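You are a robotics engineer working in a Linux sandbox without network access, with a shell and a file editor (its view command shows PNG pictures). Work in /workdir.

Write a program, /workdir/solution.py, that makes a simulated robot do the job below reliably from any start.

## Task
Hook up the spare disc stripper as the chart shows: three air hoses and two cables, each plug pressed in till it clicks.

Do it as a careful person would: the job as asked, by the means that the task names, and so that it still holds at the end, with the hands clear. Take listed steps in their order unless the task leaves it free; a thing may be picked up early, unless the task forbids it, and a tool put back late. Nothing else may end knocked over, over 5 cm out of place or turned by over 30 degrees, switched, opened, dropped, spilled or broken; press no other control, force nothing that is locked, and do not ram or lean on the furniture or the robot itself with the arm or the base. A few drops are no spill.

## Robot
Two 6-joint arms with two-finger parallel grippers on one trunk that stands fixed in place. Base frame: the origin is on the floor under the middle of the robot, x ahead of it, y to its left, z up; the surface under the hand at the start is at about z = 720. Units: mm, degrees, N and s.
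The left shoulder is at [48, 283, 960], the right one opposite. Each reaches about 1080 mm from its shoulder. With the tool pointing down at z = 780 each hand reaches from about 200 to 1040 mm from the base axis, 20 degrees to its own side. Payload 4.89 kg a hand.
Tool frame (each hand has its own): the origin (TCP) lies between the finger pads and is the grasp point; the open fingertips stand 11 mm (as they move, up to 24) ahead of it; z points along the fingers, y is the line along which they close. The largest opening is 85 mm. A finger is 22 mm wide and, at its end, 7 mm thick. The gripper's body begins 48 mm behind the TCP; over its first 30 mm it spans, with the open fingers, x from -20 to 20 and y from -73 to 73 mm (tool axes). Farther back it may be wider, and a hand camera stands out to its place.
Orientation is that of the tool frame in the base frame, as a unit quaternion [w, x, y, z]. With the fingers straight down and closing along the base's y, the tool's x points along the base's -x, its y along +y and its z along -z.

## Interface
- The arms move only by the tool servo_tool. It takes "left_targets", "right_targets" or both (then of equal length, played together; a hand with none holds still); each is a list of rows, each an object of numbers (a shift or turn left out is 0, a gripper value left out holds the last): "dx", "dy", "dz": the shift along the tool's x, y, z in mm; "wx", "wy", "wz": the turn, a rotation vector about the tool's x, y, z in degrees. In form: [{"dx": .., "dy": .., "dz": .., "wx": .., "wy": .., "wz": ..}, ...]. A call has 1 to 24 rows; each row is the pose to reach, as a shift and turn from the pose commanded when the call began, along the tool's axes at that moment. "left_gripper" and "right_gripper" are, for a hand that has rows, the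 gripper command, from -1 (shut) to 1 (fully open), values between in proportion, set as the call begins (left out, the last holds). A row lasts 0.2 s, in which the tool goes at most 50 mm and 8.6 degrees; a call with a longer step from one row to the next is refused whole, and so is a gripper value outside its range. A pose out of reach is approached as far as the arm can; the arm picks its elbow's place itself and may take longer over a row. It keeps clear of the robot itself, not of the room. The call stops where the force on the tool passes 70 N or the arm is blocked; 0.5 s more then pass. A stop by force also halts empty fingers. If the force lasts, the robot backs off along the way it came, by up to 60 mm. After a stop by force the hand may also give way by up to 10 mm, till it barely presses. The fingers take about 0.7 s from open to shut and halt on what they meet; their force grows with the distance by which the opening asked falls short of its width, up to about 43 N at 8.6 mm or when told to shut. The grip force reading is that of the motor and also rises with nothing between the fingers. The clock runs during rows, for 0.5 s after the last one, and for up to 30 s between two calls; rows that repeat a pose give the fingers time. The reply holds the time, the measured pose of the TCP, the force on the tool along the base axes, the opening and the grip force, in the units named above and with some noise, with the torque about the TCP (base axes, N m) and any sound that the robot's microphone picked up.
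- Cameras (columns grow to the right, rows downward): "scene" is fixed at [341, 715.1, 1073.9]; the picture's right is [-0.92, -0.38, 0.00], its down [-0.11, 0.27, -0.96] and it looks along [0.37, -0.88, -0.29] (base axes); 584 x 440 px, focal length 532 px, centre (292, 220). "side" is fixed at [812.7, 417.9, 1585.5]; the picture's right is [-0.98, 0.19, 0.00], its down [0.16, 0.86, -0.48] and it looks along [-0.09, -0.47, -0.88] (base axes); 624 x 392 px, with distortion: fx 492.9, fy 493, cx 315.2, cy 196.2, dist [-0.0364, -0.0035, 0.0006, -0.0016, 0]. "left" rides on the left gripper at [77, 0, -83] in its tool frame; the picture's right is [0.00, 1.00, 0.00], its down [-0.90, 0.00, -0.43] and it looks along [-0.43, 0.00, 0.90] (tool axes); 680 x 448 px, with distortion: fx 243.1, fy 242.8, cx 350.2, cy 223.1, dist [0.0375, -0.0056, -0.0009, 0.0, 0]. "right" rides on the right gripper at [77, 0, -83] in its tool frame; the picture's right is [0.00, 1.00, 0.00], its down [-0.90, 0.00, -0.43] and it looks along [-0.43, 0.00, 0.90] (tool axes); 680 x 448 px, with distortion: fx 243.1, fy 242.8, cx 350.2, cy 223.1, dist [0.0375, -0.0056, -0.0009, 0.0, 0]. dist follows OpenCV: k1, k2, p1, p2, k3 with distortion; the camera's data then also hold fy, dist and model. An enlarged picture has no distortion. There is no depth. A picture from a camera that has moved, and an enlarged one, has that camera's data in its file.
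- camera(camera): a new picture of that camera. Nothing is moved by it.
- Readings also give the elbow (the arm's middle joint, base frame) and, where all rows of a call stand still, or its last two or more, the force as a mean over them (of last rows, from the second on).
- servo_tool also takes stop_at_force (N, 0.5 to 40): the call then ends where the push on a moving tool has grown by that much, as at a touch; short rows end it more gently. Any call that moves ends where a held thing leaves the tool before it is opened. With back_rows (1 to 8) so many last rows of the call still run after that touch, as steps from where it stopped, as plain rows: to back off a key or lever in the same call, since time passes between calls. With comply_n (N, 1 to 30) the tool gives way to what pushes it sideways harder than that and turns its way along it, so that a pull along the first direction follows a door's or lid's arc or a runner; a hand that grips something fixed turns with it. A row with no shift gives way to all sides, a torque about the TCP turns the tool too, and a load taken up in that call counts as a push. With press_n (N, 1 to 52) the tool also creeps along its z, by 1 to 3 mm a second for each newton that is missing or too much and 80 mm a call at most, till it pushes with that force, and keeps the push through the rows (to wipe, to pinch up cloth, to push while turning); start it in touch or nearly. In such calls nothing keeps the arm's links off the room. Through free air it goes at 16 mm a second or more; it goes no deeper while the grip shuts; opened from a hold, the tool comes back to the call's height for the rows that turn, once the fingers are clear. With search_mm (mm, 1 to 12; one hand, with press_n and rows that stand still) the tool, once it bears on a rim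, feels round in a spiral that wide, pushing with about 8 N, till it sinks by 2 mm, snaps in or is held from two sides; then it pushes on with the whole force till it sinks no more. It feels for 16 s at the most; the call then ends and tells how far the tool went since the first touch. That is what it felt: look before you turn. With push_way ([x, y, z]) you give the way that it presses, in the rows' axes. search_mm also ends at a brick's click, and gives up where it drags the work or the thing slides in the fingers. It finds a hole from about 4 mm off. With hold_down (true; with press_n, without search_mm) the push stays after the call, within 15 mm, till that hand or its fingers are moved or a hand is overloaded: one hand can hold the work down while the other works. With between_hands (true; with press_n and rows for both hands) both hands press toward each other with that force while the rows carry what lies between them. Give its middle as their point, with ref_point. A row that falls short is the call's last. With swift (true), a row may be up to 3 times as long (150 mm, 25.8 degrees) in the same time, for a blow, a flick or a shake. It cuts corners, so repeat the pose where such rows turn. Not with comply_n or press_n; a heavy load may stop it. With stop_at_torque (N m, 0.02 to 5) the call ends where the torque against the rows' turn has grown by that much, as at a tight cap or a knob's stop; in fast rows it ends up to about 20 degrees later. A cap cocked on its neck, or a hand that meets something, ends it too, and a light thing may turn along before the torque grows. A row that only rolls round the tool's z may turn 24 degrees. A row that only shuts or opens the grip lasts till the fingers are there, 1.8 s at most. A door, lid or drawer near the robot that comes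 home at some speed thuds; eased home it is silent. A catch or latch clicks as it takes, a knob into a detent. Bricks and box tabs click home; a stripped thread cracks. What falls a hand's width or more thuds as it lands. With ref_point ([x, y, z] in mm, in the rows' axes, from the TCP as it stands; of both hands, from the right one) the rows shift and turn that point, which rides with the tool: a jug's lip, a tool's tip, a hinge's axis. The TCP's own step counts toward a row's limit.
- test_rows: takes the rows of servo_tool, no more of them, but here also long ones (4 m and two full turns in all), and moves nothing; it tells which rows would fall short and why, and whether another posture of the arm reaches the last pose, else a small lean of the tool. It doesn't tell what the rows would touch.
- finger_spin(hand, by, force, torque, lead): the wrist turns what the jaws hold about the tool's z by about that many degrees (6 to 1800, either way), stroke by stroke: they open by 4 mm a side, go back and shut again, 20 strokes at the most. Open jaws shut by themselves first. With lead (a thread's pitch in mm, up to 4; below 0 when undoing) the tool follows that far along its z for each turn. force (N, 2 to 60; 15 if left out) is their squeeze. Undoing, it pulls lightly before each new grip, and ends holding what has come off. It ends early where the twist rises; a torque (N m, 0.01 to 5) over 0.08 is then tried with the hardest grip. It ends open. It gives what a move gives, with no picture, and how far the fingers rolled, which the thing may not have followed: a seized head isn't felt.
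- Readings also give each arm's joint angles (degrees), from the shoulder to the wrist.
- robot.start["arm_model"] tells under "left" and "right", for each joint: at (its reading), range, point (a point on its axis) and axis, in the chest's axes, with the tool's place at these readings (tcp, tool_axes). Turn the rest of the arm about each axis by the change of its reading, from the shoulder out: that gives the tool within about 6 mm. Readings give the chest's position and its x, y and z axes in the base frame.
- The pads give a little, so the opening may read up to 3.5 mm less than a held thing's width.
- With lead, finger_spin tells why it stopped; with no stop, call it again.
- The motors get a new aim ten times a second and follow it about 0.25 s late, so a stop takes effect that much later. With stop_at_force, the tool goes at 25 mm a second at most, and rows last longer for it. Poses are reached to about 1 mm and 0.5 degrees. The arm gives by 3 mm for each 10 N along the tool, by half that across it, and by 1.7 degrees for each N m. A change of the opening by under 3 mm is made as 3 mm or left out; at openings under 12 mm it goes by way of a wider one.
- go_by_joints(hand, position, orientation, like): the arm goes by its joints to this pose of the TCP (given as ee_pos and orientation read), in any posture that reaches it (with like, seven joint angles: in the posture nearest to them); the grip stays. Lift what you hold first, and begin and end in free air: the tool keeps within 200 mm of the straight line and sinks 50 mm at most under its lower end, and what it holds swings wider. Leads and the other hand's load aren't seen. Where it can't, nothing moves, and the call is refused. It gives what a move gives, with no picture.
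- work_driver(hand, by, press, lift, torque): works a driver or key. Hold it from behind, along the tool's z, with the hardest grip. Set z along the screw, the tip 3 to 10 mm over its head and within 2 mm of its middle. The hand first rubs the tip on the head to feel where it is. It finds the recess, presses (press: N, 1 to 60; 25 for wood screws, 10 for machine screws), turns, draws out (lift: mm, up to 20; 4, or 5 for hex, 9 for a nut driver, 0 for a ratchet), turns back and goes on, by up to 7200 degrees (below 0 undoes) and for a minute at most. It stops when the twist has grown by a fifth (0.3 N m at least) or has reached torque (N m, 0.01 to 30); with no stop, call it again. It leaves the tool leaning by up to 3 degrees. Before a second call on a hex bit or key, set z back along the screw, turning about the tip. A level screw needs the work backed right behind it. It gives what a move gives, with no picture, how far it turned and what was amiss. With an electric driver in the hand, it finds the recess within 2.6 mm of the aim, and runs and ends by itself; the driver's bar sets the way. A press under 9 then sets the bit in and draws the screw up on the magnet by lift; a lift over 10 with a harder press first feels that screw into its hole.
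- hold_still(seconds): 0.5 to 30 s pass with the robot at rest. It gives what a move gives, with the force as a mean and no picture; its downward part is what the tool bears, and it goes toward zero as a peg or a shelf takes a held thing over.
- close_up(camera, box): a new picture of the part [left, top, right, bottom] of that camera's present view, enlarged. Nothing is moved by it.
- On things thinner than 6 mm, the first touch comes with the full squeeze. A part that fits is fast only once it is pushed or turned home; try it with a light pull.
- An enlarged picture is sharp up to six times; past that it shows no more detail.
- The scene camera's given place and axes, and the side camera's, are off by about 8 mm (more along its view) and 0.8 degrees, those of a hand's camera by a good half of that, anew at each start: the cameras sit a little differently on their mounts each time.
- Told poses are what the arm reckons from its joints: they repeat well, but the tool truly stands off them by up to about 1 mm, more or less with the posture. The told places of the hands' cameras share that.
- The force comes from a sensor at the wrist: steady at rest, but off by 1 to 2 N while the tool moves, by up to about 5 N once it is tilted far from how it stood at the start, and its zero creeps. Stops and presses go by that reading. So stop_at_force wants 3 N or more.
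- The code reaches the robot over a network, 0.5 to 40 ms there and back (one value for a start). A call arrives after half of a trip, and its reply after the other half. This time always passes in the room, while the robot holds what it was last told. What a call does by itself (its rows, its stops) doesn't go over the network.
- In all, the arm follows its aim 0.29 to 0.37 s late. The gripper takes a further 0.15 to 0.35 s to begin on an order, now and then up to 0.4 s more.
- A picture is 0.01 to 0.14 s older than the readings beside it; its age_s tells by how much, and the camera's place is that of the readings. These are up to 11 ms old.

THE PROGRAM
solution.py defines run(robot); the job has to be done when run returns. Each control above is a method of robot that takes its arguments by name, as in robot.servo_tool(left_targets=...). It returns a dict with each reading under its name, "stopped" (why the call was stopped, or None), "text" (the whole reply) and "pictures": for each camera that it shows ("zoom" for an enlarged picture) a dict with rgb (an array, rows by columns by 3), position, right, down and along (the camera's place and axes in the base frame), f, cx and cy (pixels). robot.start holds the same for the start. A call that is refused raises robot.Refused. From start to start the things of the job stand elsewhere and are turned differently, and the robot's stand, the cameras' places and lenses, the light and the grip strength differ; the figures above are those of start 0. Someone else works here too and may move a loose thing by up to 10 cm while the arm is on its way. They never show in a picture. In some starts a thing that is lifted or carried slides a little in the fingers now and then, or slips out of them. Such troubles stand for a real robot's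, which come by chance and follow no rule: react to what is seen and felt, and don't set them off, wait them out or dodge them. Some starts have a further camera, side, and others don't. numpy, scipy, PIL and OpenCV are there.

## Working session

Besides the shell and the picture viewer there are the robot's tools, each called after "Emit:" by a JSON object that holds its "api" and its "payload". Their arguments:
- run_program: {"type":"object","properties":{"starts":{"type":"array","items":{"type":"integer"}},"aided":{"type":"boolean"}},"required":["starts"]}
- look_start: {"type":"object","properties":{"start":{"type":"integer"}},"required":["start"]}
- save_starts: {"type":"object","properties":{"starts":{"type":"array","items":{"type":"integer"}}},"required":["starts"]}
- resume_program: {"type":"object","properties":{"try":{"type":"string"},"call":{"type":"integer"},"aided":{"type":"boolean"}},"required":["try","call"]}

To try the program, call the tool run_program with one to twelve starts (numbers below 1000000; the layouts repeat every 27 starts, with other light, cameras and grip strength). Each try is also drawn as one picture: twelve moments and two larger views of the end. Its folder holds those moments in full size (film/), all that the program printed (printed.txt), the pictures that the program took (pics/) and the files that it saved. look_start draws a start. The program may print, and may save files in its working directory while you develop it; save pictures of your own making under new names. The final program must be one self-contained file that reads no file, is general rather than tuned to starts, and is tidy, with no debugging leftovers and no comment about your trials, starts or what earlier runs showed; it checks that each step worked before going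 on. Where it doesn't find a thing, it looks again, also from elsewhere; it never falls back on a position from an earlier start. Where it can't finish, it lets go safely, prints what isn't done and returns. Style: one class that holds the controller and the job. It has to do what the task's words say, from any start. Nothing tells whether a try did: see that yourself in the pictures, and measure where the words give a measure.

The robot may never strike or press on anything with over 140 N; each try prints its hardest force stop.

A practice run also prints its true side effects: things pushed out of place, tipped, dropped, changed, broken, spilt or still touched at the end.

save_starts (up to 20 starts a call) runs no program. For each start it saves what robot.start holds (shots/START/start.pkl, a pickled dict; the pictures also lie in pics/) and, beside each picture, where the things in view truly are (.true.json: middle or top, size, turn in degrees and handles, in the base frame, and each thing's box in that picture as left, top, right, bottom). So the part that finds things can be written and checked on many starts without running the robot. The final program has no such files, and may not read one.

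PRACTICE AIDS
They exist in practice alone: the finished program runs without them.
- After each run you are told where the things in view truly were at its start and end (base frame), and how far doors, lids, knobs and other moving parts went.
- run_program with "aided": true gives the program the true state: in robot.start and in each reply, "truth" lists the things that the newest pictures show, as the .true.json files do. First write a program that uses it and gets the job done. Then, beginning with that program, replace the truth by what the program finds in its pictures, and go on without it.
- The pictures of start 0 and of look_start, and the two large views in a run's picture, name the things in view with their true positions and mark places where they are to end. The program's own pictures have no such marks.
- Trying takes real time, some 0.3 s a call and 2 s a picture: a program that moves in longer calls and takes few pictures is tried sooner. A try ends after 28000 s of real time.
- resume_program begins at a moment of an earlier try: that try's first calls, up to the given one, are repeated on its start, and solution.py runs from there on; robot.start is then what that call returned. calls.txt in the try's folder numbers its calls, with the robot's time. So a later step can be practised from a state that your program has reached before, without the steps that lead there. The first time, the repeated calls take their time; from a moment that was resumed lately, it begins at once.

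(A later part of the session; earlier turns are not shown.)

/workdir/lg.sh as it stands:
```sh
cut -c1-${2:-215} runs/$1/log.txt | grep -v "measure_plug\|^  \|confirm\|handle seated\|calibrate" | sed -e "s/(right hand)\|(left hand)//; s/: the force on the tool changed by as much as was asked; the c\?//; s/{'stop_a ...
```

```bash
cd /workdir && for r in 260109 986310 989890; do python3 hic.py 039_start$r | sed 's/-> None held.*open/ /; s/held \[.*open/ /; s/{.stop_at_force.: \([0-9]*\)}/F\1/; s/(right hand)\|(left hand)//' | grep -v "plan_plugging None\|plan_shifting None" | cut -c1-150; done
```

```text
== 039_start260109
[168 c109] servo left F6 [842.2 118.3 749.4] [0.7 -1.6 2.6] open 22.1 row 6 F; the c []
[193 c123] insert False off [-0.9 0.4 3. ] 
[204 c128] sweep (-22 28) 
[224 c143] plan_drawing left [854.8 209. 727.9] h79 e0   22 cost 8 aim [900. 438.9 728. ] 
[224 c143] plan_plugging left [854.8 209. 727.9] h79 e0 -> B   22 cost 13 
[238 c149] pick False open 21.6 
[249 c159] plan_drawing left [866.6 203.5 727.9] h80 e0   22 cost 7 aim [899.9 433.4 728. ] 
[301 c184] servo left F6 [793.4 72.4 756.7] [0.7 -0.5 -0.2] open 22.1 row 5 F; the c []
[291 c179] plan_plugging left [798.6 51.8 727.9] h-102 e-0 -> OPEN   22 cost 22 
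[303 c185] pick False open 22.1 
[360 c222] find_plugs green 1 ['[777.8 -57.4 727.9] h118 e0'] TRUE [([698 -128 765] -15 1) ([777 -57 728] -152 90)] 
[360 c222] plan_shifting left [777.8 -57.4 727.9] h118 e0   22 cost 50 
[370 c227] servo left F6 [789.5 -64.3 755] [1.3 -0.3 -1.6] open 21.6 row 6 F; the c []
[374 c229] pick False open 0 
[384 c237] plan_plugging right [779.4 -56.7 727.9] h122 e0 -> B   22 cost 66 
[393 c240] pick False open 22.1 
[404 c248] find_plugs green 1 ['[779.2 -56.7 727.9] h122 e-0'] TRUE [([698 -128 765] -15 1) ([778 -56 728] 32 90)] 
[404 c248] plan_shifting left [779.2 -56.7 727.9] h122 e-0   22 cost 123 
[414 c253] servo left F6 [788.5 -65.8 756.8] [0.4 -0.3 -1.1] open 21.6 row 6 F; the c []
[418 c255] pick False open 0 
[428 c263] find_plugs green 1 ['[779. -57.3 727.9] h123 e0'] TRUE [([698 -128 765] -15 1) ([778 -57 728] 31 90)] 
[428 c263] plan_shifting right [779. -57.3 727.9] h123 e0   22 cost 167 
[437 c266] pick False open 22.4 
[448 c274] find_plugs green 1 ['[779.1 -57. 727.9] h122 e0'] TRUE [([698 -128 765] -15 1) ([778 -57 728] 31 90)] 
[451 c277] plan_tugging right [802.9 -97.1 722.1] h121 e1   28 cost 35 
[458 c280] servo right F9 [809 -107.6 746.9] [-0.6 -0.2 3.2] open 28 row 15 F; the []
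[470 c283] servo right F8 [794.2 -8.6 825.1] [-3.3 -4.7 -0.9] open 3.5 row 13 F; the []
[477 c283] haul FAILED 
[496 c293] plan_plugging right [777.9 -28.6 727.9] h118 e0 -> B   22 cost 26 
[505 c296] pick False open 22.1 
[516 c304] plan_plugging right [778.1 -28.3 727.9] h118 e0 -> B   22 cost 66 
[524 c307] pick False open 22.1 
[535 c315] find_plugs green 1 ['[778. -28.4 727.9] h118 e0'] TRUE [([698 -128 766] -14 2) ([777 -28 728] -152 90)] 
[535 c315] plan_shifting right [778. -28.4 727.9] h118 e0   22 cost 110 
[573 c333] servo right {} [682 -129 817.6] [0.5 -1.1 -1] open 15.2 None ['heard: pop']
[576 c333] unplug ('OPEN') True 
[632 c341] lay_out done 
[640 c347] inspect {} ['A' 'AIR' 'P' 'SHUT'] 
[686 c379] find_plugs green 1 ['[ 788.9 -166.6 727.9] h-104 e0'] TRUE [([788 -166 728] 166 90) ([698 40 763] -164 0)] 
[686 c379] plan_shifting right [ 788.9 -166.6 727.9] h-104 e0   22 cost 25 
[707 c390] servo right F5 [861 -150 750.4] [-0.9 0.8 1.1] open 15.2 row 4 F; the []
[962 c540] END [] real 1157
== 039_start986310
[164 c103] find_plugs red 1 ['[774.6 94.7 727.9] h109 e0'] TRUE [([775 95 728] -161 90) ([698 -82 765] 166 1)] 
[164 c103] plan_shifting left [774.6 94.7 727.9] h109 e0   22 cost 62 
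[292 c175] find_plugs green 1 ['[780.8 89.6 727.9] h88 e0'] TRUE [([781 90 728] -2 90) ([698 -128 765] -50 0)] 
[292 c175] plan_shifting left [780.8 89.6 727.9] h88 e0   22 cost 146 
[302 c180] servo left F6 [779.9 78.2 759.8] [0.2 -0.1 0.7] open 22.1 row 6 F; the c []
[304 c181] pick False open 22.1 
[315 c189] find_plugs green 1 ['[780.5 89.4 727.9] h87 e0'] TRUE [([781 90 728] -3 90) ([698 -128 765] -50 0)] 
[315 c189] plan_shifting left [780.5 89.4 727.9] h87 e0   22 cost 226 
[326 c194] servo left F6 [780.5 78 759.5] [0.6 -0.4 0.8] open 22.4 row 6 F; the c []
[328 c195] pick False open 22.4 
[339 c203] find_plugs green 1 ['[779.5 97.7 727.9] h88 e0'] TRUE [([780 98 728] -2 90) ([698 -128 765] -50 0)] 
[343 c206] plan_tugging right [778.2 -27.6 729.9] h85 e-1   28 cost 75 
[359 c212] servo right F8 [771.9 -39.5 885.9] [-1.8 -0.3 -2.4] open 3.1 row 9 F; the []
[365 c212] haul FAILED 
[384 c222] find_plugs green 1 ['[791.2 98.4 727.9] h84 e0'] TRUE [([792 98 728] -7 90) ([698 -128 765] -50 0)] 
[387 c225] plan_tugging left [787.8 67.1 727.8] h86 e4   28 cost 31 
[397 c228] servo left F9 [787.1 53.6 748.1] [0 -0.7 2.8] open 28.6 row 14 F; the []
[479 c278] find_plugs grey 2 ['[774.3 92.4 727.9] h86 e-0' '[ 775.3 -290.9 727.9] h-84 e0'] TRUE [([775 93 728] 173 88) ([776 -291 728] 7 90)] 
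[479 c278] plan_shifting right [ 775.3 -290.9 727.9] h-84 e0   22 cost 25 
[498 c288] servo right F8 [808.7 -279.6 786.2] [0 0.4 0.2] open 0 row 4 : the held thing left the tool []
[500 c288] haul FAILED 
[518 c306] find_plugs grey 2 ['[775.3 94.8 727.9] h82 e0' '[ 771.8 -291.9 727.9] h-90 e0'] TRUE [([776 95 728] -179 88) ([773 -292 728] -1 90)] 
[518 c306] plan_shifting right [ 771.8 -291.9 727.9] h-90 e0   22 cost 63 
[603 c354] find_plugs grey 1 ['[789.6 84.4 727.9] h81 e0'] TRUE [([790 85 728] -36 90) ([698 -202 761] -166 0)] 
[619 c359] servo right {} [681.2 -202.6 813.6] [-0.7 -2.6 -1.6] open 15.3 None ['heard: pop']
[621 c359] unplug ('OUT') True 
[682 c367] lay_out done 
[690 c375] inspect {} ['A' 'AIR' 'B' 'OPEN' 'P' 'SHUT'] 
[791 c436] find_plugs yellow 2 ['[ 889.7 -164.1 727.9] h-106 e0' '[962.9 138. 727.9] h82 e0'] TRUE [([964 138 728] -11 90) ([890 -164 728] -178 90)] 
[791 c436] plan_shifting right [ 889.7 -164.1 727.9] h-106 e0   22 cost 28 
[878 c483] plan_shifting right [ 840.4 -171.4 728.8] h101 e-14   22 cost 28 
[979 c537] END [] real 1168
== 039_start989890
[29 c24] find_plugs blue 2 ['[602. 55.8 727.9] h89 e0' '[ 598.8 -285. 727.9] h-87 e0'] TRUE [([602 57 728] -1 90) ([598 -284 728] -177 90)] 
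[29 c24] plan_shifting right [ 598.8 -285. 727.9] h-87 e0   22 cost 25 
[201 c120] find_plugs red 1 ['[774.5 142.8 727.9] h101 e0'] TRUE [([775 144 728] -169 90) ([698 -82 765] -164 1)] 
[201 c120] plan_shifting left [774.5 142.8 727.9] h101 e0   22 cost 37 
[335 c199] find_plugs green 1 ['[775.6 -84.8 727.9] h-83 e0'] TRUE [([698 40 763] -11 1) ([775 -84 728] 6 88)] 
[339 c202] plan_tugging right [771.6 -53.6 728.6] h-77 e4   28 cost 44 
[350 c205] servo right F9 [768.7 -40.9 750.3] [-0.1 -0.5 1.9] open 28.4 row 14 F; the []
[357 c208] servo right F8 [779.9 -49.2 874.6] [-3 -1.4 -4.3] open 3.2 row 9 F; the []
[362 c208] haul FAILED 
[382 c218] find_plugs green 1 ['[775.2 -84.2 727.9] h-82 e0'] TRUE [([698 40 763] -11 1) ([775 -84 728] 8 87)] 
[386 c221] plan_tugging right [767.1 -37.4 727.2] h-93 e6   28 cost 50 
[396 c224] servo right F9 [769.6 -22.5 752.5] [0.2 -0.6 2.8] open 28.8 row 14 F; the []
[403 c227] servo right F8 [791.6 -43.3 828.2] [-2.1 2.3 0] open 2.8 row 9 F; the []
[407 c227] haul FAILED 
[410 c229] servo right F5 [769 -22.8 754.3] [0.1 -1 2.2] open 2.8 row 10 F; the []
[439 c267] find_plugs green 1 [] TRUE [([698 40 763] -11 1) ([776 -85 728] 10 88)] 
[439 c267] find_plugs green 1 [] TRUE [([698 40 763] -11 1) ([776 -85 728] 10 88)] 
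[450 c272] servo left {} [681.1 38.4 815.3] [1.9 -1.2 -0.6] open 15.2 None ['heard: pop']
[453 c272] unplug ('B') True 
[512 c280] lay_out done 
[517 c282] measure_standing red [698. 81.1 754.1] 1.2 
[520 c286] inspect {} ['A' 'AIR' 'P' 'SHUT'] 
[523 c292] plan_plugging left [878.7 -40.4 727.9] h-72 e0 -> OPEN   22 cost 14 
[532 c295] pick False open 22 
[588 c330] find_plugs green 1 ['[777. 111.3 727.9] h78 e0'] TRUE [([777 112 728] 168 90) ([698 -128 765] -124 1)] 
[588 c330] plan_shifting left [777. 111.3 727.9] h78 e0   22 cost 27 
[814 c462] plan_plugging right [ 860.8 -330.8 738.4] h-164 e-89 -> IN   22 cost 15 
[824 c465] pick False open 22.4 
[886 c496] measure_standing red [698. 81.1 754.1] 1.2 
[896 c508] END [] real 1098
```

```bash
cd /workdir && ls && wc -l src/*.py src_029/*.py && cat src/a_head.py
```

```text
ba0.py
base0.py
build.sh
chk.py
collect1.py
crop.py
cross.py
data.py
dev.cfg
e1.py
e30.py
e31.py
ed.py
exp1.py
exp2.py
fin.py
final_029.py
geo.py
hic.py
ins.py
kin.py
lay.py
lg.sh
lib.py
loop.txt
mk.py
mm.py
mont.py
pics
resume.cfg
runs
shots
solution.py
sp.py
src
src_014
src_016
src_017
src_027
src_029
start0
story.py
surveys.py
t1.py
t10.py
t11.py
t12.py
t13.py
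t13b.py
t14.py
t15.py
t16.py
t17.py
t18.py
t19.py
t2.py
t20.py
t21.py
t22.py
t23.py
t24.py
t3.py
t4.py
t5.py
t6.py
t7.py
t8.py
t9.py
tmp
tugs.py
tw.py
tx.py
vis0.py
    88 src/a_head.py
   237 src/b_geom.py
   422 src/c_plug.py
   713 src/d_job.py
    94 src/z_dev.py
    86 src_029/a_head.py
   237 src_029/b_geom.py
   416 src_029/c_plug.py
   677 src_029/d_job.py
    92 src_029/z_dev.py
  3062 total
"""Hook up the spare disc stripper: three air hoses and two cables, ten plugs in all.

The hand cameras find the plate and are calibrated on its sockets. Each plug is found where it
lies, taken with the hand leaning by 45 degrees, stood upright, measured in the fingers and pressed
into its socket till it clicks. A plug that cannot be taken that way is first laid somewhere better,
if need be by its lead. At the end every plug is looked at, and one that is not home is done again.
Units are mm, degrees and N; places are in the base frame unless they are called local (plate frame).
"""
import functools
import itertools
from types import SimpleNamespace as Record

import cv2
import numpy as np
from scipy import ndimage
from scipy.optimize import least_squares
from scipy.spatial.transform import Rotation

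# The chart: each lead with its two sockets.
CHART = {
    "blue": ("AIR", "P"),
    "red": ("A", "SHUT"),
    "green": ("B", "OPEN"),
    "grey": ("COIL", "OUT"),
    "yellow": ("EYE", "IN"),
}
COLOUR_OF = {name: colour for colour, names in CHART.items() for name in names}
CABLES = ("grey", "yellow")
LEAD_LENGTH = {"blue": 290, "red": 320, "green": 320, "grey": 340, "yellow": 260}

# The plate in its own frame: y runs along the row of sockets, x to the back, z up from the bench.
SOCKETS = {
    "AIR": (-22, 200, 28), "P": (0, 124, 34), "A": (0, 82, 34), "B": (0, 40, 34),
    "COIL": (0, -4, 34), "SHUT": (0, -82, 36), "OPEN": (0, -128, 36),
    "OUT": (0, -202, 32), "IN": (0, -248, 32), "EYE": (0, -315, 61),
}
TOWARD_MATE = {a: np.sign(SOCKETS[b][1] - SOCKETS[a][1]) for pair in CHART.values() for a, b in (pair, pair[::-1])}
# Solid parts as (x from, x to, y from, y to, top).
PLATE = (-83, 67, -361, 262, 4)
BLOCKS = [
    (-52, 42, 179, 221, 28), (-3, 33, 182, 218, 41), (-39, 21, -29, 147, 34),
    (-38, 21, -151, -59, 36), (21, 58, -142, -68, 34), (57, 62, -144, -66, 44),
    (-38, 20, -271, -179, 32), (-38, 20, -336, -293, 61),
]
CRAMPED = [PLATE, (67, 92, -172, -38, 4)]  # the plate, and the strip behind the stripper's back wall
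PAINTED_BLOCKS = {"blue": BLOCKS[4:5], "yellow": BLOCKS[6:7]}
FITTINGS = [
    (-65, 52, 188, 213, 11), (-50, 33, 48, 72, 11), (-50, -38, -117, -93, 11),
    (-50, 33, -238, -213, 11), (-50, 33, -330, -305, 11),
    (-77, -65, 243, 255, 10), (49, 61, 243, 255, 10),
    (-77, -65, -355, -343, 10), (49, 61, -355, -343, 10),
]

CHART_HALF_WIDTH = 210
CHART_SLOPE = np.array([0.574, 0.0, 0.819])

# A plug's radius along its axis, from the lead's end to the collar; its pin runs on to PIN_TIP.
PLUG_PROFILE = [(-27, 2.9), (-22.01, 3.9), (-22, 5.0), (-19, 7.8), (1, 7.8), (1.01, 7.5), (9, 7.5)]
PIN_TIP, PIN_LENGTH, BODY_MIDDLE, BODY_RADIUS = 22.0, 13.0, -9.0, 7.9
SEATED_HEIGHT = PIN_TIP - PIN_LENGTH
GRIP_STATION, PAD_TIP, PAD_HALF_WIDTH = -11.5, 24.0, 11.0

# Ways to take a plug or its lead, as (cost, lean, depth, camera side), and the rolls about its axis.
PLUGGING_STYLES = [(abs(lean - 45) / 2 + 8 * (6.5 - depth), lean, depth, 1)
                   for lean in (45, 53, 37) for depth in (6.5, 5.5, 4.5)]
SHIFTING_STYLES = [(abs(lean - 90) / 6 + 5 * (6.5 - depth), lean, depth, side)
                   for lean in range(45, 136, 15) for depth in (6.5, 4.5, 2.5) for side in (1, -1)]
TUGGING_STYLES = [(abs(lean - 90) / 4 + 12 - depth, lean, depth, side)
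                  for lean in (90, 65, 115) for depth in (12, 0.8) for side in (1, -1)]
ROLLS = (0, -5, 5, -12, 12, -25, 25, -45, 45, -70, 70, -100, 100, -135, 135)

FRONT_LOOKOUT, BACK_LOOKOUT, FURTHER_LOOKOUTS = (-50, 170), (160, 170), [(60, 120), (70, 350), (-130, 250)]
INSPECTION_LOOKOUTS = [(-70, 150, 140, 0, -45), (-50, 210, 190, -20, -25), (-70, 130, 120, 0, -50)]
HOVER = 32  # how far over its seat a plug is lined up
HOME_GAP = 1.5  # a plug that stands farther out than this has not clicked
SWEEPS = [(-22, 28), (16, -45)]  # strokes of the pin across a socket, along the plate's x
SNAG_FORCE = 8  # a lead that pulls harder than this has caught on something
UPWARD_GIVE, SIDEWAYS_GIVE = 0.48, 0.3  # mm for each N on the leaning hand

HANDS = ("left", "right")
SIDE = {"left": 1, "right": -1}
ARM_BASE = np.array([60.0, 420.0, 960.0])
BENCH_Z = 720.0
UP = np.array([0.0, 0.0, 1.0])
FINGERS_DOWN = np.diag([-1.0, 1.0, -1.0])
STAND_STILL = [{"dz": 0}] * 3
```

```bash
cd /workdir && sed -n 1,420p src/d_job.py
```

```text
# ---------------------------------------------------------------- the robot and its job

def cheapest(grasps):
    return min(grasps, key=lambda grasp: grasp.cost, default=None)


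class Hookup:
    """The controller of the two arms and the job that they do."""

    def __init__(self, robot):
        self.robot = robot
        self.reply = robot.start
        self.start_poses = {hand: self.pose(hand) for hand in HANDS}
        self.mounts = {hand: np.zeros(6) for hand in HANDS}
        self.white = {}
        self.plate = self.chart = None
        self.views = []
        self.seated = set()
        self.tried = []
        self.popped = False

    # ------------------------------------------------------------ moving

    def pose(self, hand):
        w, x, y, z = self.reply[hand + "_orientation"]
        return np.array(self.reply[hand + "_ee_pos"], float), Rotation.from_quat([x, y, z, w]).as_matrix()

    def opening(self, hand):
        return self.reply[hand + "_opening"]

    def holds_something(self, hand):
        return self.opening(hand) > 1.2

    def holds_plug(self, hand):
        return abs(self.opening(hand) - 2 * BODY_RADIUS) < 2.5

    def force(self, hand):
        return np.array(self.reply.get(hand + "_mean force") or self.reply[hand + "_wrist_force"], float)

    def heard(self, sound):
        return sound in self.reply["text"].partition("heard:")[2]

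    def servo(self, **arguments):
        """One call of the arms; false if it was refused, stopped or fell short."""
        try:
            self.reply = self.robot.servo_tool(**arguments)
        except self.robot.Refused:
            return False
        self.popped |= self.heard("pop")
        return not self.reply["stopped"] and "out of reach" not in self.reply["text"]

    def follow(self, paths, **options):
        """Lead each hand through its list of poses; false if something stopped it."""
        count = max(map(len, paths.values()))
        for first in range(0, count, 24):
            rows = {}
            for hand, path in paths.items():
                position, axes = self.pose(hand)
                poses = [path[min(i, len(path) - 1)] for i in range(first, min(count, first + 24))]
                steps = [np.r_[(p - position) @ axes, turn_vector(axes.T @ a)].tolist() for p, a in poses]
                rows[hand + "_targets"] = [dict(zip(("dx", "dy", "dz", "wx", "wy", "wz"), s)) for s in steps]
            if not self.servo(**rows, **options):
                return False
        return True

    def move(self, hand, *goals, step=45.0, **options):
        return self.follow({hand: route(hand, [self.pose(hand), *goals], step)}, **options)

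    def haul(self, hand, *goals):
        """Move with a lead in tow, slowly enough to stop where it snags."""
        return self.move(hand, *goals, step=18, stop_at_force=SNAG_FORCE)

    def move_both(self, *goals):
        """Move both hands, wide open, through goals that each give a pose for both."""
        paths = {hand: route(hand, [self.pose(hand)] + [goal[hand] for goal in goals + goals[-1:]]) for hand in HANDS}
        return self.follow(paths, left_gripper=1, right_gripper=1)

    def grip(self, hand, opening):
        self.servo(**{hand + "_targets": STAND_STILL, hand + "_gripper": opening / 42.5 - 1})

    def park(self, hand):
        goal = np.array([480.0, SIDE[hand] * 540, 1020]), tool_axes()
        if np.linalg.norm(goal[0] - self.pose(hand)[0]) > 20:
            self.move(hand, goal)

    def let_go(self, hand, way):
        """Open the fingers, draw them clear along the given way and bring the hand up on its own side."""
        self.grip(hand, 27)
        clear = shifted(self.pose(hand), 45 * way)
        self.move(hand, clear, step=15)
        self.move(hand, overhead(clear), self.lookouts(0)[hand])

    # ------------------------------------------------------------ looking

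    def lookouts(self, x, y=170, z=230, yaw=0, lean=0):
        """Mirrored poses of both hands over the plate, y counted from the middle of its sockets."""
        return {hand: (plate_to_base(self.plate, [x, SIDE[hand] * y - 50, z]),
                       tool_axes(self.plate[3] + SIDE[hand] * yaw, (0, lean, 0))) for hand in HANDS}

    def picture(self, hand):
        return self.robot.camera(camera=hand)["pictures"][hand]

    def view(self, hand, picture):
        view = add_colours(make_view(picture, self.mounts[hand]), self.white[hand])
        view.open = open_field(view, self.pose(hand), self.opening(hand) - 2)
        return view

    def close_up(self, hand, point, radius):
        """An enlarged view of what lies within the radius of a point, or None if it is out of sight."""
        wide = make_view(self.robot.start["pictures"][hand], self.mounts[hand])
        position, axes = self.pose(hand)
        start_position, start_axes = self.start_poses[hand]
        at_start = start_position + start_axes @ ((point - position) @ axes)
        size = np.array(wide.rgb.shape[1::-1])
        pixel = project(wide, at_start)
        if np.any(abs(pixel - size / 2) > size / 2 - 10):
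            return None
        reach = radius * wide.focal[0] / ((at_start - wide.origin) @ wide.axes[:, 2])
        half = size * np.clip(reach / size[1], 1 / 12, 1 / 2)
        middle = np.clip(pixel, half, size - half)
        box = np.rint(np.r_[middle - half, middle + half]).astype(int).tolist()
        return self.view(hand, self.robot.close_up(camera=hand, box=box)["pictures"]["zoom"])

    def socket(self, name):
        return plate_to_base(self.plate, SOCKETS[name])

    def calibrate(self):
        """Find the plate, and from its sockets how the cameras sit on the hands; false if that fails."""
        for x, y, z in ((677, 170, 950), (620, 260, 1000), (760, 200, 1000)):
            self.move_both({hand: (np.array([x, SIDE[hand] * y, z], float), tool_axes()) for hand in HANDS})
            pictures = {hand: self.picture(hand) for hand in HANDS}
            for hand in HANDS:
                if self.plate is None:
                    self.plate = find_plate(make_view(pictures[hand], self.mounts[hand]))
            if self.plate is not None:
                break
        else:
            return False
        first_pictures, sightings, error = pictures, [], np.inf
        for place in (None, (40, 170, 140, 0, 15), (0, 200, 160, -75), (0, 210, 160, 75), (-10, 170, 150, 0, -45)):
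            if place:
                self.move_both(self.lookouts(*place))
                pictures = {hand: self.picture(hand) for hand in HANDS}
            for hand, picture in pictures.items():
                found = find_sockets(make_view(picture, self.mounts[hand]), {n: self.socket(n) for n in SOCKETS}, 19)
                if found:
                    sightings.append((hand, picture, found))
                    self.plate, self.mounts, error = adjust(self.plate, self.mounts, sightings)
        for hand, picture in first_pictures.items():
            self.white[hand] = white_of(make_view(picture, self.mounts[hand]), self.plate)
        return error < 1.5

    def survey(self, x, y):
        """Take a wide picture with each hand from a lookout."""
        self.move_both(self.lookouts(x, y))
        return [self.view(hand, self.picture(hand)) for hand in HANDS]

    def guess_plugs(self, views, colour):
        """Where loose plugs of a colour may lie, the likeliest first and no place twice."""
        anchors = self.seated.intersection(CHART[colour])

        def allowed(points):
            free = self.clearance(points) > 2
            for name in anchors:
                free &= np.linalg.norm(points - self.socket(name), axis=-1) < LEAD_LENGTH[colour] + 40
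            return free

        guesses, lookalikes = [], PAINTED_BLOCKS.get(colour, []) + [seated_box(name) for name in anchors]
        for guess in plug_guesses(views, colour, self.plate, allowed, lookalikes):
            known = [other.centre for other in guesses]
            if guess.likeness > 0.35 and self.is_loose(guess) and not near(guess.centre, known, 20):
                guesses.append(guess)
        return guesses

    def is_loose(self, plug):
        places = [self.socket(name) + height * UP for name in self.seated for height in (10, 20, 30)]
        return self.clearance(plug.centre) > 1 and not near(plug.centre, places, 13)

    def find_plugs(self, colour, count):
        """Up to so many loose plugs of a colour, each confirmed in enlarged pictures."""
        plugs, self.views = [], []
        lookouts = [BACK_LOOKOUT, FRONT_LOOKOUT][::-1 if colour == "blue" else 1] + FURTHER_LOOKOUTS
        for number, lookout in enumerate(lookouts):
            views = self.survey(*lookout)
            self.views += views
            for guess in self.guess_plugs(views, colour)[:count + 3]:
                known = [plug.centre for plug in plugs]
                if len(plugs) < count and not near(guess.centre, known, 14):
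                    plug = self.confirm(guess)
                    if plug and self.is_loose(plug) and not near(plug.centre, known, 14):
                        plugs.append(plug)
            if len(plugs) == count or (plugs and number):
                break
        return plugs

    def confirm(self, guess):
        """The plug that enlarged pictures from both hands show at a guess, or None."""
        views = [view for view in (self.close_up(hand, guess.centre, 42) for hand in HANDS) if view]
        fits = [fit for fit in (measure_plug(view, guess) for view in views) if fit]
        if not fits:
            return None
        best = max(fits, key=lambda fit: fit.support)
        fits += [measure_plug(view, best) for view in views if view.origin is not best.eye]
        seconds = [fit for fit in fits if fit and fit.eye is not best.eye
                   and angle_between(fit.axis, best.axis) < 20 and np.linalg.norm(fit.centre - best.centre) < 20]
        if seconds and best.support > 0.55:
            return fuse([best, max(seconds, key=lambda fit: fit.support)])
        return fuse([best]) if best.support > 0.68 else None

    def look_again(self, hand, plug):
        """A plug as the nearby hand now sees it, or None."""
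        view = self.close_up(hand, plug.centre, 42)
        fit = view and measure_plug(view, plug)
        if not fit or angle_between(fit.axis, plug.axis) > 40:
            return None
        unmoved = np.linalg.norm(np.cross(fit.centre - plug.centre, unit(fit.centre - fit.eye))) < 2
        return fuse([fit] + plug.fits if unmoved else [fit])

    def look_in_hand(self, grasp):
        """Measure how the plug now sits between the fingers; returns it as seen there, or None."""
        position, axes = self.pose(grasp.hand)
        view = self.holds_plug(grasp.hand) and self.close_up(
            grasp.hand, position + axes @ (grasp.held.centre - 3 * grasp.held.axis), 31)
        held = view and measure_held(view, (position, axes), grasp.plug.colour, grasp.held)
        grasp.held = held or grasp.held
        return held or None

    # ------------------------------------------------------------ room to move

    def clearance(self, points):
        """The distance of points from the bench, the stripper, its seated plugs and the chart."""
        plugs = [seated_box(name) for name in self.seated]
        gaps = box_distance(base_to_plate(self.plate, points), [PLATE] + BLOCKS + FITTINGS + plugs)
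        if self.chart is not None:
            local = base_to_plate(self.chart, points)
            before = local @ np.cross(CHART_SLOPE, [0, 1, 0])
            gaps = np.minimum(gaps, np.maximum(before, abs(local[..., 1]) - CHART_HALF_WIDTH - 8) - 4)
        return np.minimum(gaps, points[..., 2] - BENCH_Z)

    def solid(self, points):
        """Where no lead can be; well in front of the plate one may hang down over the bench's edge."""
        return (self.clearance(points) < 0) & (base_to_plate(self.plate, points)[..., 0] > PLATE[0] - 80)

    def has_room(self, hand, poses, opening):
        """Whether the arm reaches these poses with the hand clear of everything solid."""
        arms = [posture(hand, *pose) for pose in poses]
        if not all(arm.reaches for arm in arms):
            return False
        corners = np.concatenate([arm.corners for arm in arms])
        if (SIDE[hand] * np.r_[corners, [p for p, _ in poses]][:, 1]).min() < -300:
            return False
        return self.clearance(corners).min() > 60 and all(
            self.clearance(position + hand_points(opening) @ axes.T).min() > 1.1 for position, axes in poses)

    def clutter(self, points):
        """For points near the bench: 0 where a wide picture shows it or the plate bare, up to 1 where none does."""
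        on_plate = box_distance(base_to_plate(self.plate, points) * [1, 1, 0], [PLATE])
        bare = np.zeros(points.shape[:-1])
        for view in self.views:
            pixels = project(view, points)
            match = (sample(view.maps["grey"], pixels) * (on_plate < 3)
                     + sample(view.maps["bench"], pixels) * (on_plate > -3))
            bare = np.maximum(bare, np.minimum(match, 1) * sample(view.open, pixels))
        return 1 - bare

    # ------------------------------------------------------------ planning

    def anchor(self, colour):
        """The socket that already holds one end of a lead, or None."""
        return next((self.socket(name) for name in CHART[colour] if name in self.seated), None)

    def grasps(self, plug, styles, radius=BODY_RADIUS, openings=(22,)):
        """The ways to take a plug, or a thinner piece of lead, in these styles that have room; the best first."""
        steepness, anchor = abs(plug.axis[2]), self.anchor(plug.colour)
        outward = -heading(self.plate[3]) if anchor is None else unit(plug.centre - anchor)
        _, top, across = plug_frame(plug.axis, UP if steepness < 0.9 else outward).T
        grasps = []
        for opening in openings:
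            spots = [plug.centre + (GRIP_STATION + s) * plug.axis + side * t * across - radius / 2 * top
                     for s in (-6, 0, 6) for t in np.linspace(radius + 4, opening / 2 + 8, 4) for side in (-1, 1)]
            crowding = 150 * self.clutter(np.array(spots)).mean() + (openings[0] - opening)
            for (cost, lean, depth, camera_side), roll in itertools.product(styles, ROLLS):
                held, to_wrist = hold(lean, depth, camera_side), heading(roll)[:2] @ [top, across]
                pose = tool_pose(held, plug.centre, plug.axis, to_wrist)
                cost += crowding + abs(roll) * (1 - 0.85 * steepness)
                grasps += [Record(plug=plug, hand=hand, held=held, to_wrist=to_wrist, pose=pose, opening=opening,
                                  cost=cost - SIDE[hand] * plug.centre[1] / 100, socket=None, overhang=0, aim=plug)
                           for hand in HANDS if pose[1][2, 2] < -0.35]
        for grasp in sorted(grasps, key=lambda grasp: grasp.cost):
            arm = posture(grasp.hand, *grasp.pose)
            if arm.reaches and abs(arm.roll) < 163:
                way_in = [shifted(grasp.pose, gap * grasp.to_wrist) for gap in (0, 10, 25, 45)]
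                if self.has_room(grasp.hand, way_in + [overhead(way_in[-1])], grasp.opening):
                    yield grasp

    def seating_pose(self, grasp):
        """The tool pose with the held plug home in its socket, or None."""
        for yaw in (0, -15, 15, -30, 30):
            pose = tool_pose(grasp.held, self.socket(grasp.socket) + SEATED_HEIGHT * UP, -UP,
                             -heading(self.plate[3] + SIDE[grasp.hand] * yaw))
            if self.has_room(grasp.hand, [shifted(pose, gap * UP) for gap in (4, 70)], 27):
                return pose
        return None

    def trouble(self, plug, name, other):
        """How badly the other, loose plug of a lead would be placed once this one is in the named socket."""
        offset = (other.centre - self.socket(name)) * [1, 1, 0]
        distance, span = np.linalg.norm(offset), LEAD_LENGTH[plug.colour] - 60
        local = base_to_plate(self.plate, self.socket(name) + offset * span / distance) * [1, 1, 0]
        overtaken = (plug.centre - other.centre)[1] * offset[1] > 0
        coiled = local[0] > 0 and offset[1] * TOWARD_MATE[name] < 0.3 * distance
        return ((0.05 if local[0] > 0 else 0.2) * max(distance - span, 0) + 0.2 * max(span - distance, 0)
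                + max(45 - box_distance(local, BLOCKS), 0) + 0.4 * max(-130 - local[0], 0)
                + 10 * overtaken + 40 * coiled)

    def would_coil(self, grasp):
        """Whether a second plug would go from the far side of the first up to a higher socket.

        That twists the lead into a coil, which then gets under the plug.
        """
        plug, anchor = grasp.plug, self.anchor(grasp.plug.colour)
        return (anchor is not None and self.socket(grasp.socket)[2] > anchor[2] + 20
                and plug.centre[0] > self.plate[0] and plug.axis[1] * TOWARD_MATE[grasp.socket] > 0)

    def setbacks(self, plug):
        return sum(np.linalg.norm(plug.centre - place) < 15 for place in self.tried)

    def plan_plugging(self, plugs, names):
        """The best grasp from which a plug goes straight into one of the sockets, or None."""
        plans = []
        for plug, name in itertools.product(plugs, names):
            if self.setbacks(plug) < 2:
                for grasp in itertools.islice(self.grasps(plug, PLUGGING_STYLES), 12):
                    grasp.socket = name
                    if self.seating_pose(grasp):
                        grasp.cost += 40 * self.setbacks(plug) + ((plug.centre - self.socket(name))[1] / 70) ** 2
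                        grasp.cost += sum(self.trouble(plug, name, other) for other in plugs if other is not plug)
                        plans.append(grasp)
                        break
        return cheapest(plans)

    def resting_pose(self, grasp, start):
        """A tool pose that lays a plug down near the grasp's aim, clear and easy to take (or None), and its cost."""
        hand, plug, roll = grasp.hand, grasp.aim, posture(grasp.hand, *start).roll
        places = level_grid([40, -50, BODY_RADIUS], 180, 480, 12).reshape(-1, 3)
        places = plate_to_base(self.plate, places[box_distance(places * [1, 1, 0], [PLATE]) > 25])
        moves, anchor = np.linalg.norm(places - plug.centre, axis=1), self.anchor(plug.colour)
        good = (moves > 30) & (moves < 420)
        if anchor is not None:
            good &= abs(np.linalg.norm(places - anchor, axis=1) - LEAD_LENGTH[plug.colour] + 90) < 35
        if not good.any():
            return None, np.inf
        places, moves = places[good], moves[good]
        mate_side = sum(TOWARD_MATE[name] for name in self.seated.intersection(CHART[plug.colour]))
        patch = level_grid([-8, 0, -5], 30, 28, 4)[::3].reshape(-1, 3)
        costs, angles = [], np.arange(-120, 121, 15.0)
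        for angle in angles:
            axis = heading(angle)
            trail = (places - 120 * axis) - (plug.centre - 120 * plug.axis)
            if anchor is None:
                strain = 0.5 * np.linalg.norm(trail, axis=1) + 1.5 * np.maximum(-trail @ plug.axis, 0)
                strain += angle_between(axis, plug.axis)
            else:
                strain = 200 * np.linalg.norm(unit(places - anchor) - axis, axis=1) + 400 * (angle * mate_side <= 0)
            crowding = self.clutter(places[:, None] + patch @ turn([0, 0, angle]).T).mean(1)
            costs.append(1500 * crowding + 0.4 * moves + strain)
        for index in np.argsort(costs, axis=None)[:3000]:
            axis, centre = heading(angles[index // len(places)]), places[index % len(places)]
            position, axes = tool_pose(grasp.held, centre - grasp.overhang * axis + 0.5 * UP, axis, UP)
            position[2] = max(position[2], BENCH_Z + 1 - (hand_points(27) @ axes[2]).min())
            if (abs(posture(hand, position, axes).roll - roll) < 180
                    and self.has_room(hand, [(position + gap * UP, axes) for gap in (1, 60)], 27)):
                takes = [tool_pose(hold(45, 6.5), centre + [20, 0, 0], turn([0, 0, a]) @ axis, UP) for a in (-18, 18)]
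                if any(self.has_room(taker, takes, 28) for taker in HANDS):
                    return (position, axes), np.ravel(costs)[index]
        return None, np.inf

    def plan_shifting(self, plugs):
        """The best grasp with which to lay a plug somewhere better, or None."""
        plans = {}
        for number, plug in enumerate(plugs):
            if self.setbacks(plug) < 4:
                for grasp in itertools.islice(self.grasps(plug, SHIFTING_STYLES), 30):
                    plans.setdefault((number, grasp.hand, grasp.held.axis[0] > 0), grasp)
        for grasp in plans.values():
            grasp.cost += 40 * self.setbacks(grasp.plug) + self.resting_pose(grasp, grasp.pose)[1] / 5
        return cheapest(grasp for grasp in plans.values() if grasp.cost < np.inf)

    def plan_drawing(self, plugs):
        """Where only one plug of a loose lead lies in the open: the grasp that draws the other out by it."""
        places = [base_to_plate(self.plate, plug.centre) * [1, 1, 0] for plug in plugs]
        free = [(plug, place) for plug, place in zip(plugs, places) if box_distance(place, CRAMPED) > 0]
        if len(free) != 1:
            return None
        plug, (x, y, _) = free[0]
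        way = np.sign(plug.centre[1] - trace_lead(self.views, plug, 160, self.plate, self.solid)[0][-1, 1])
        goal = plate_to_base(self.plate, [200 if x > 0 else -130, y + 230 * way, BODY_RADIUS])
        plans = []
        for grasp in itertools.islice(self.grasps(plug, SHIFTING_STYLES), 12):
            grasp.aim = Record(colour=plug.colour, centre=goal, axis=heading(80 * way))
            if rest := self.resting_pose(grasp, grasp.pose)[0]:
                grasp.cost += np.linalg.norm(rest[0] - goal) / 5
                plans.append(grasp)
        return cheapest(plans)

    def plan_tugging(self, colour, plugs):
        """The best grasp of a lead, for when its plug cannot be taken or is not seen; or None."""
        if len(self.views) < 6:
            self.views += self.survey(*FURTHER_LOOKOUTS[0])
        traces = [trace_lead(self.views, plug, 140, self.plate, self.solid) for plug in plugs]
        if not plugs and self.anchor(colour) is not None:
            root = Record(colour=colour, centre=self.anchor(colour) + SEATED_HEIGHT * UP, axis=-UP)
            points, plainness = trace_lead(self.views, root, LEAD_LENGTH[colour], self.plate, self.solid)
            traces = [(points[:10:-1], plainness[:10:-1])]
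        plans = []
        for points, plainness in traces:
            plainness[points[:, 2] < BENCH_Z - 3] = 0
            points[:, 2] = np.maximum(points[:, 2], BENCH_Z + 2)
            for i in range(2, len(points) - 1, 2):
                axis, doubt = unit(points[i - 1] - points[i + 1]), 1 - plainness[i - 1:i + 2].min()
```

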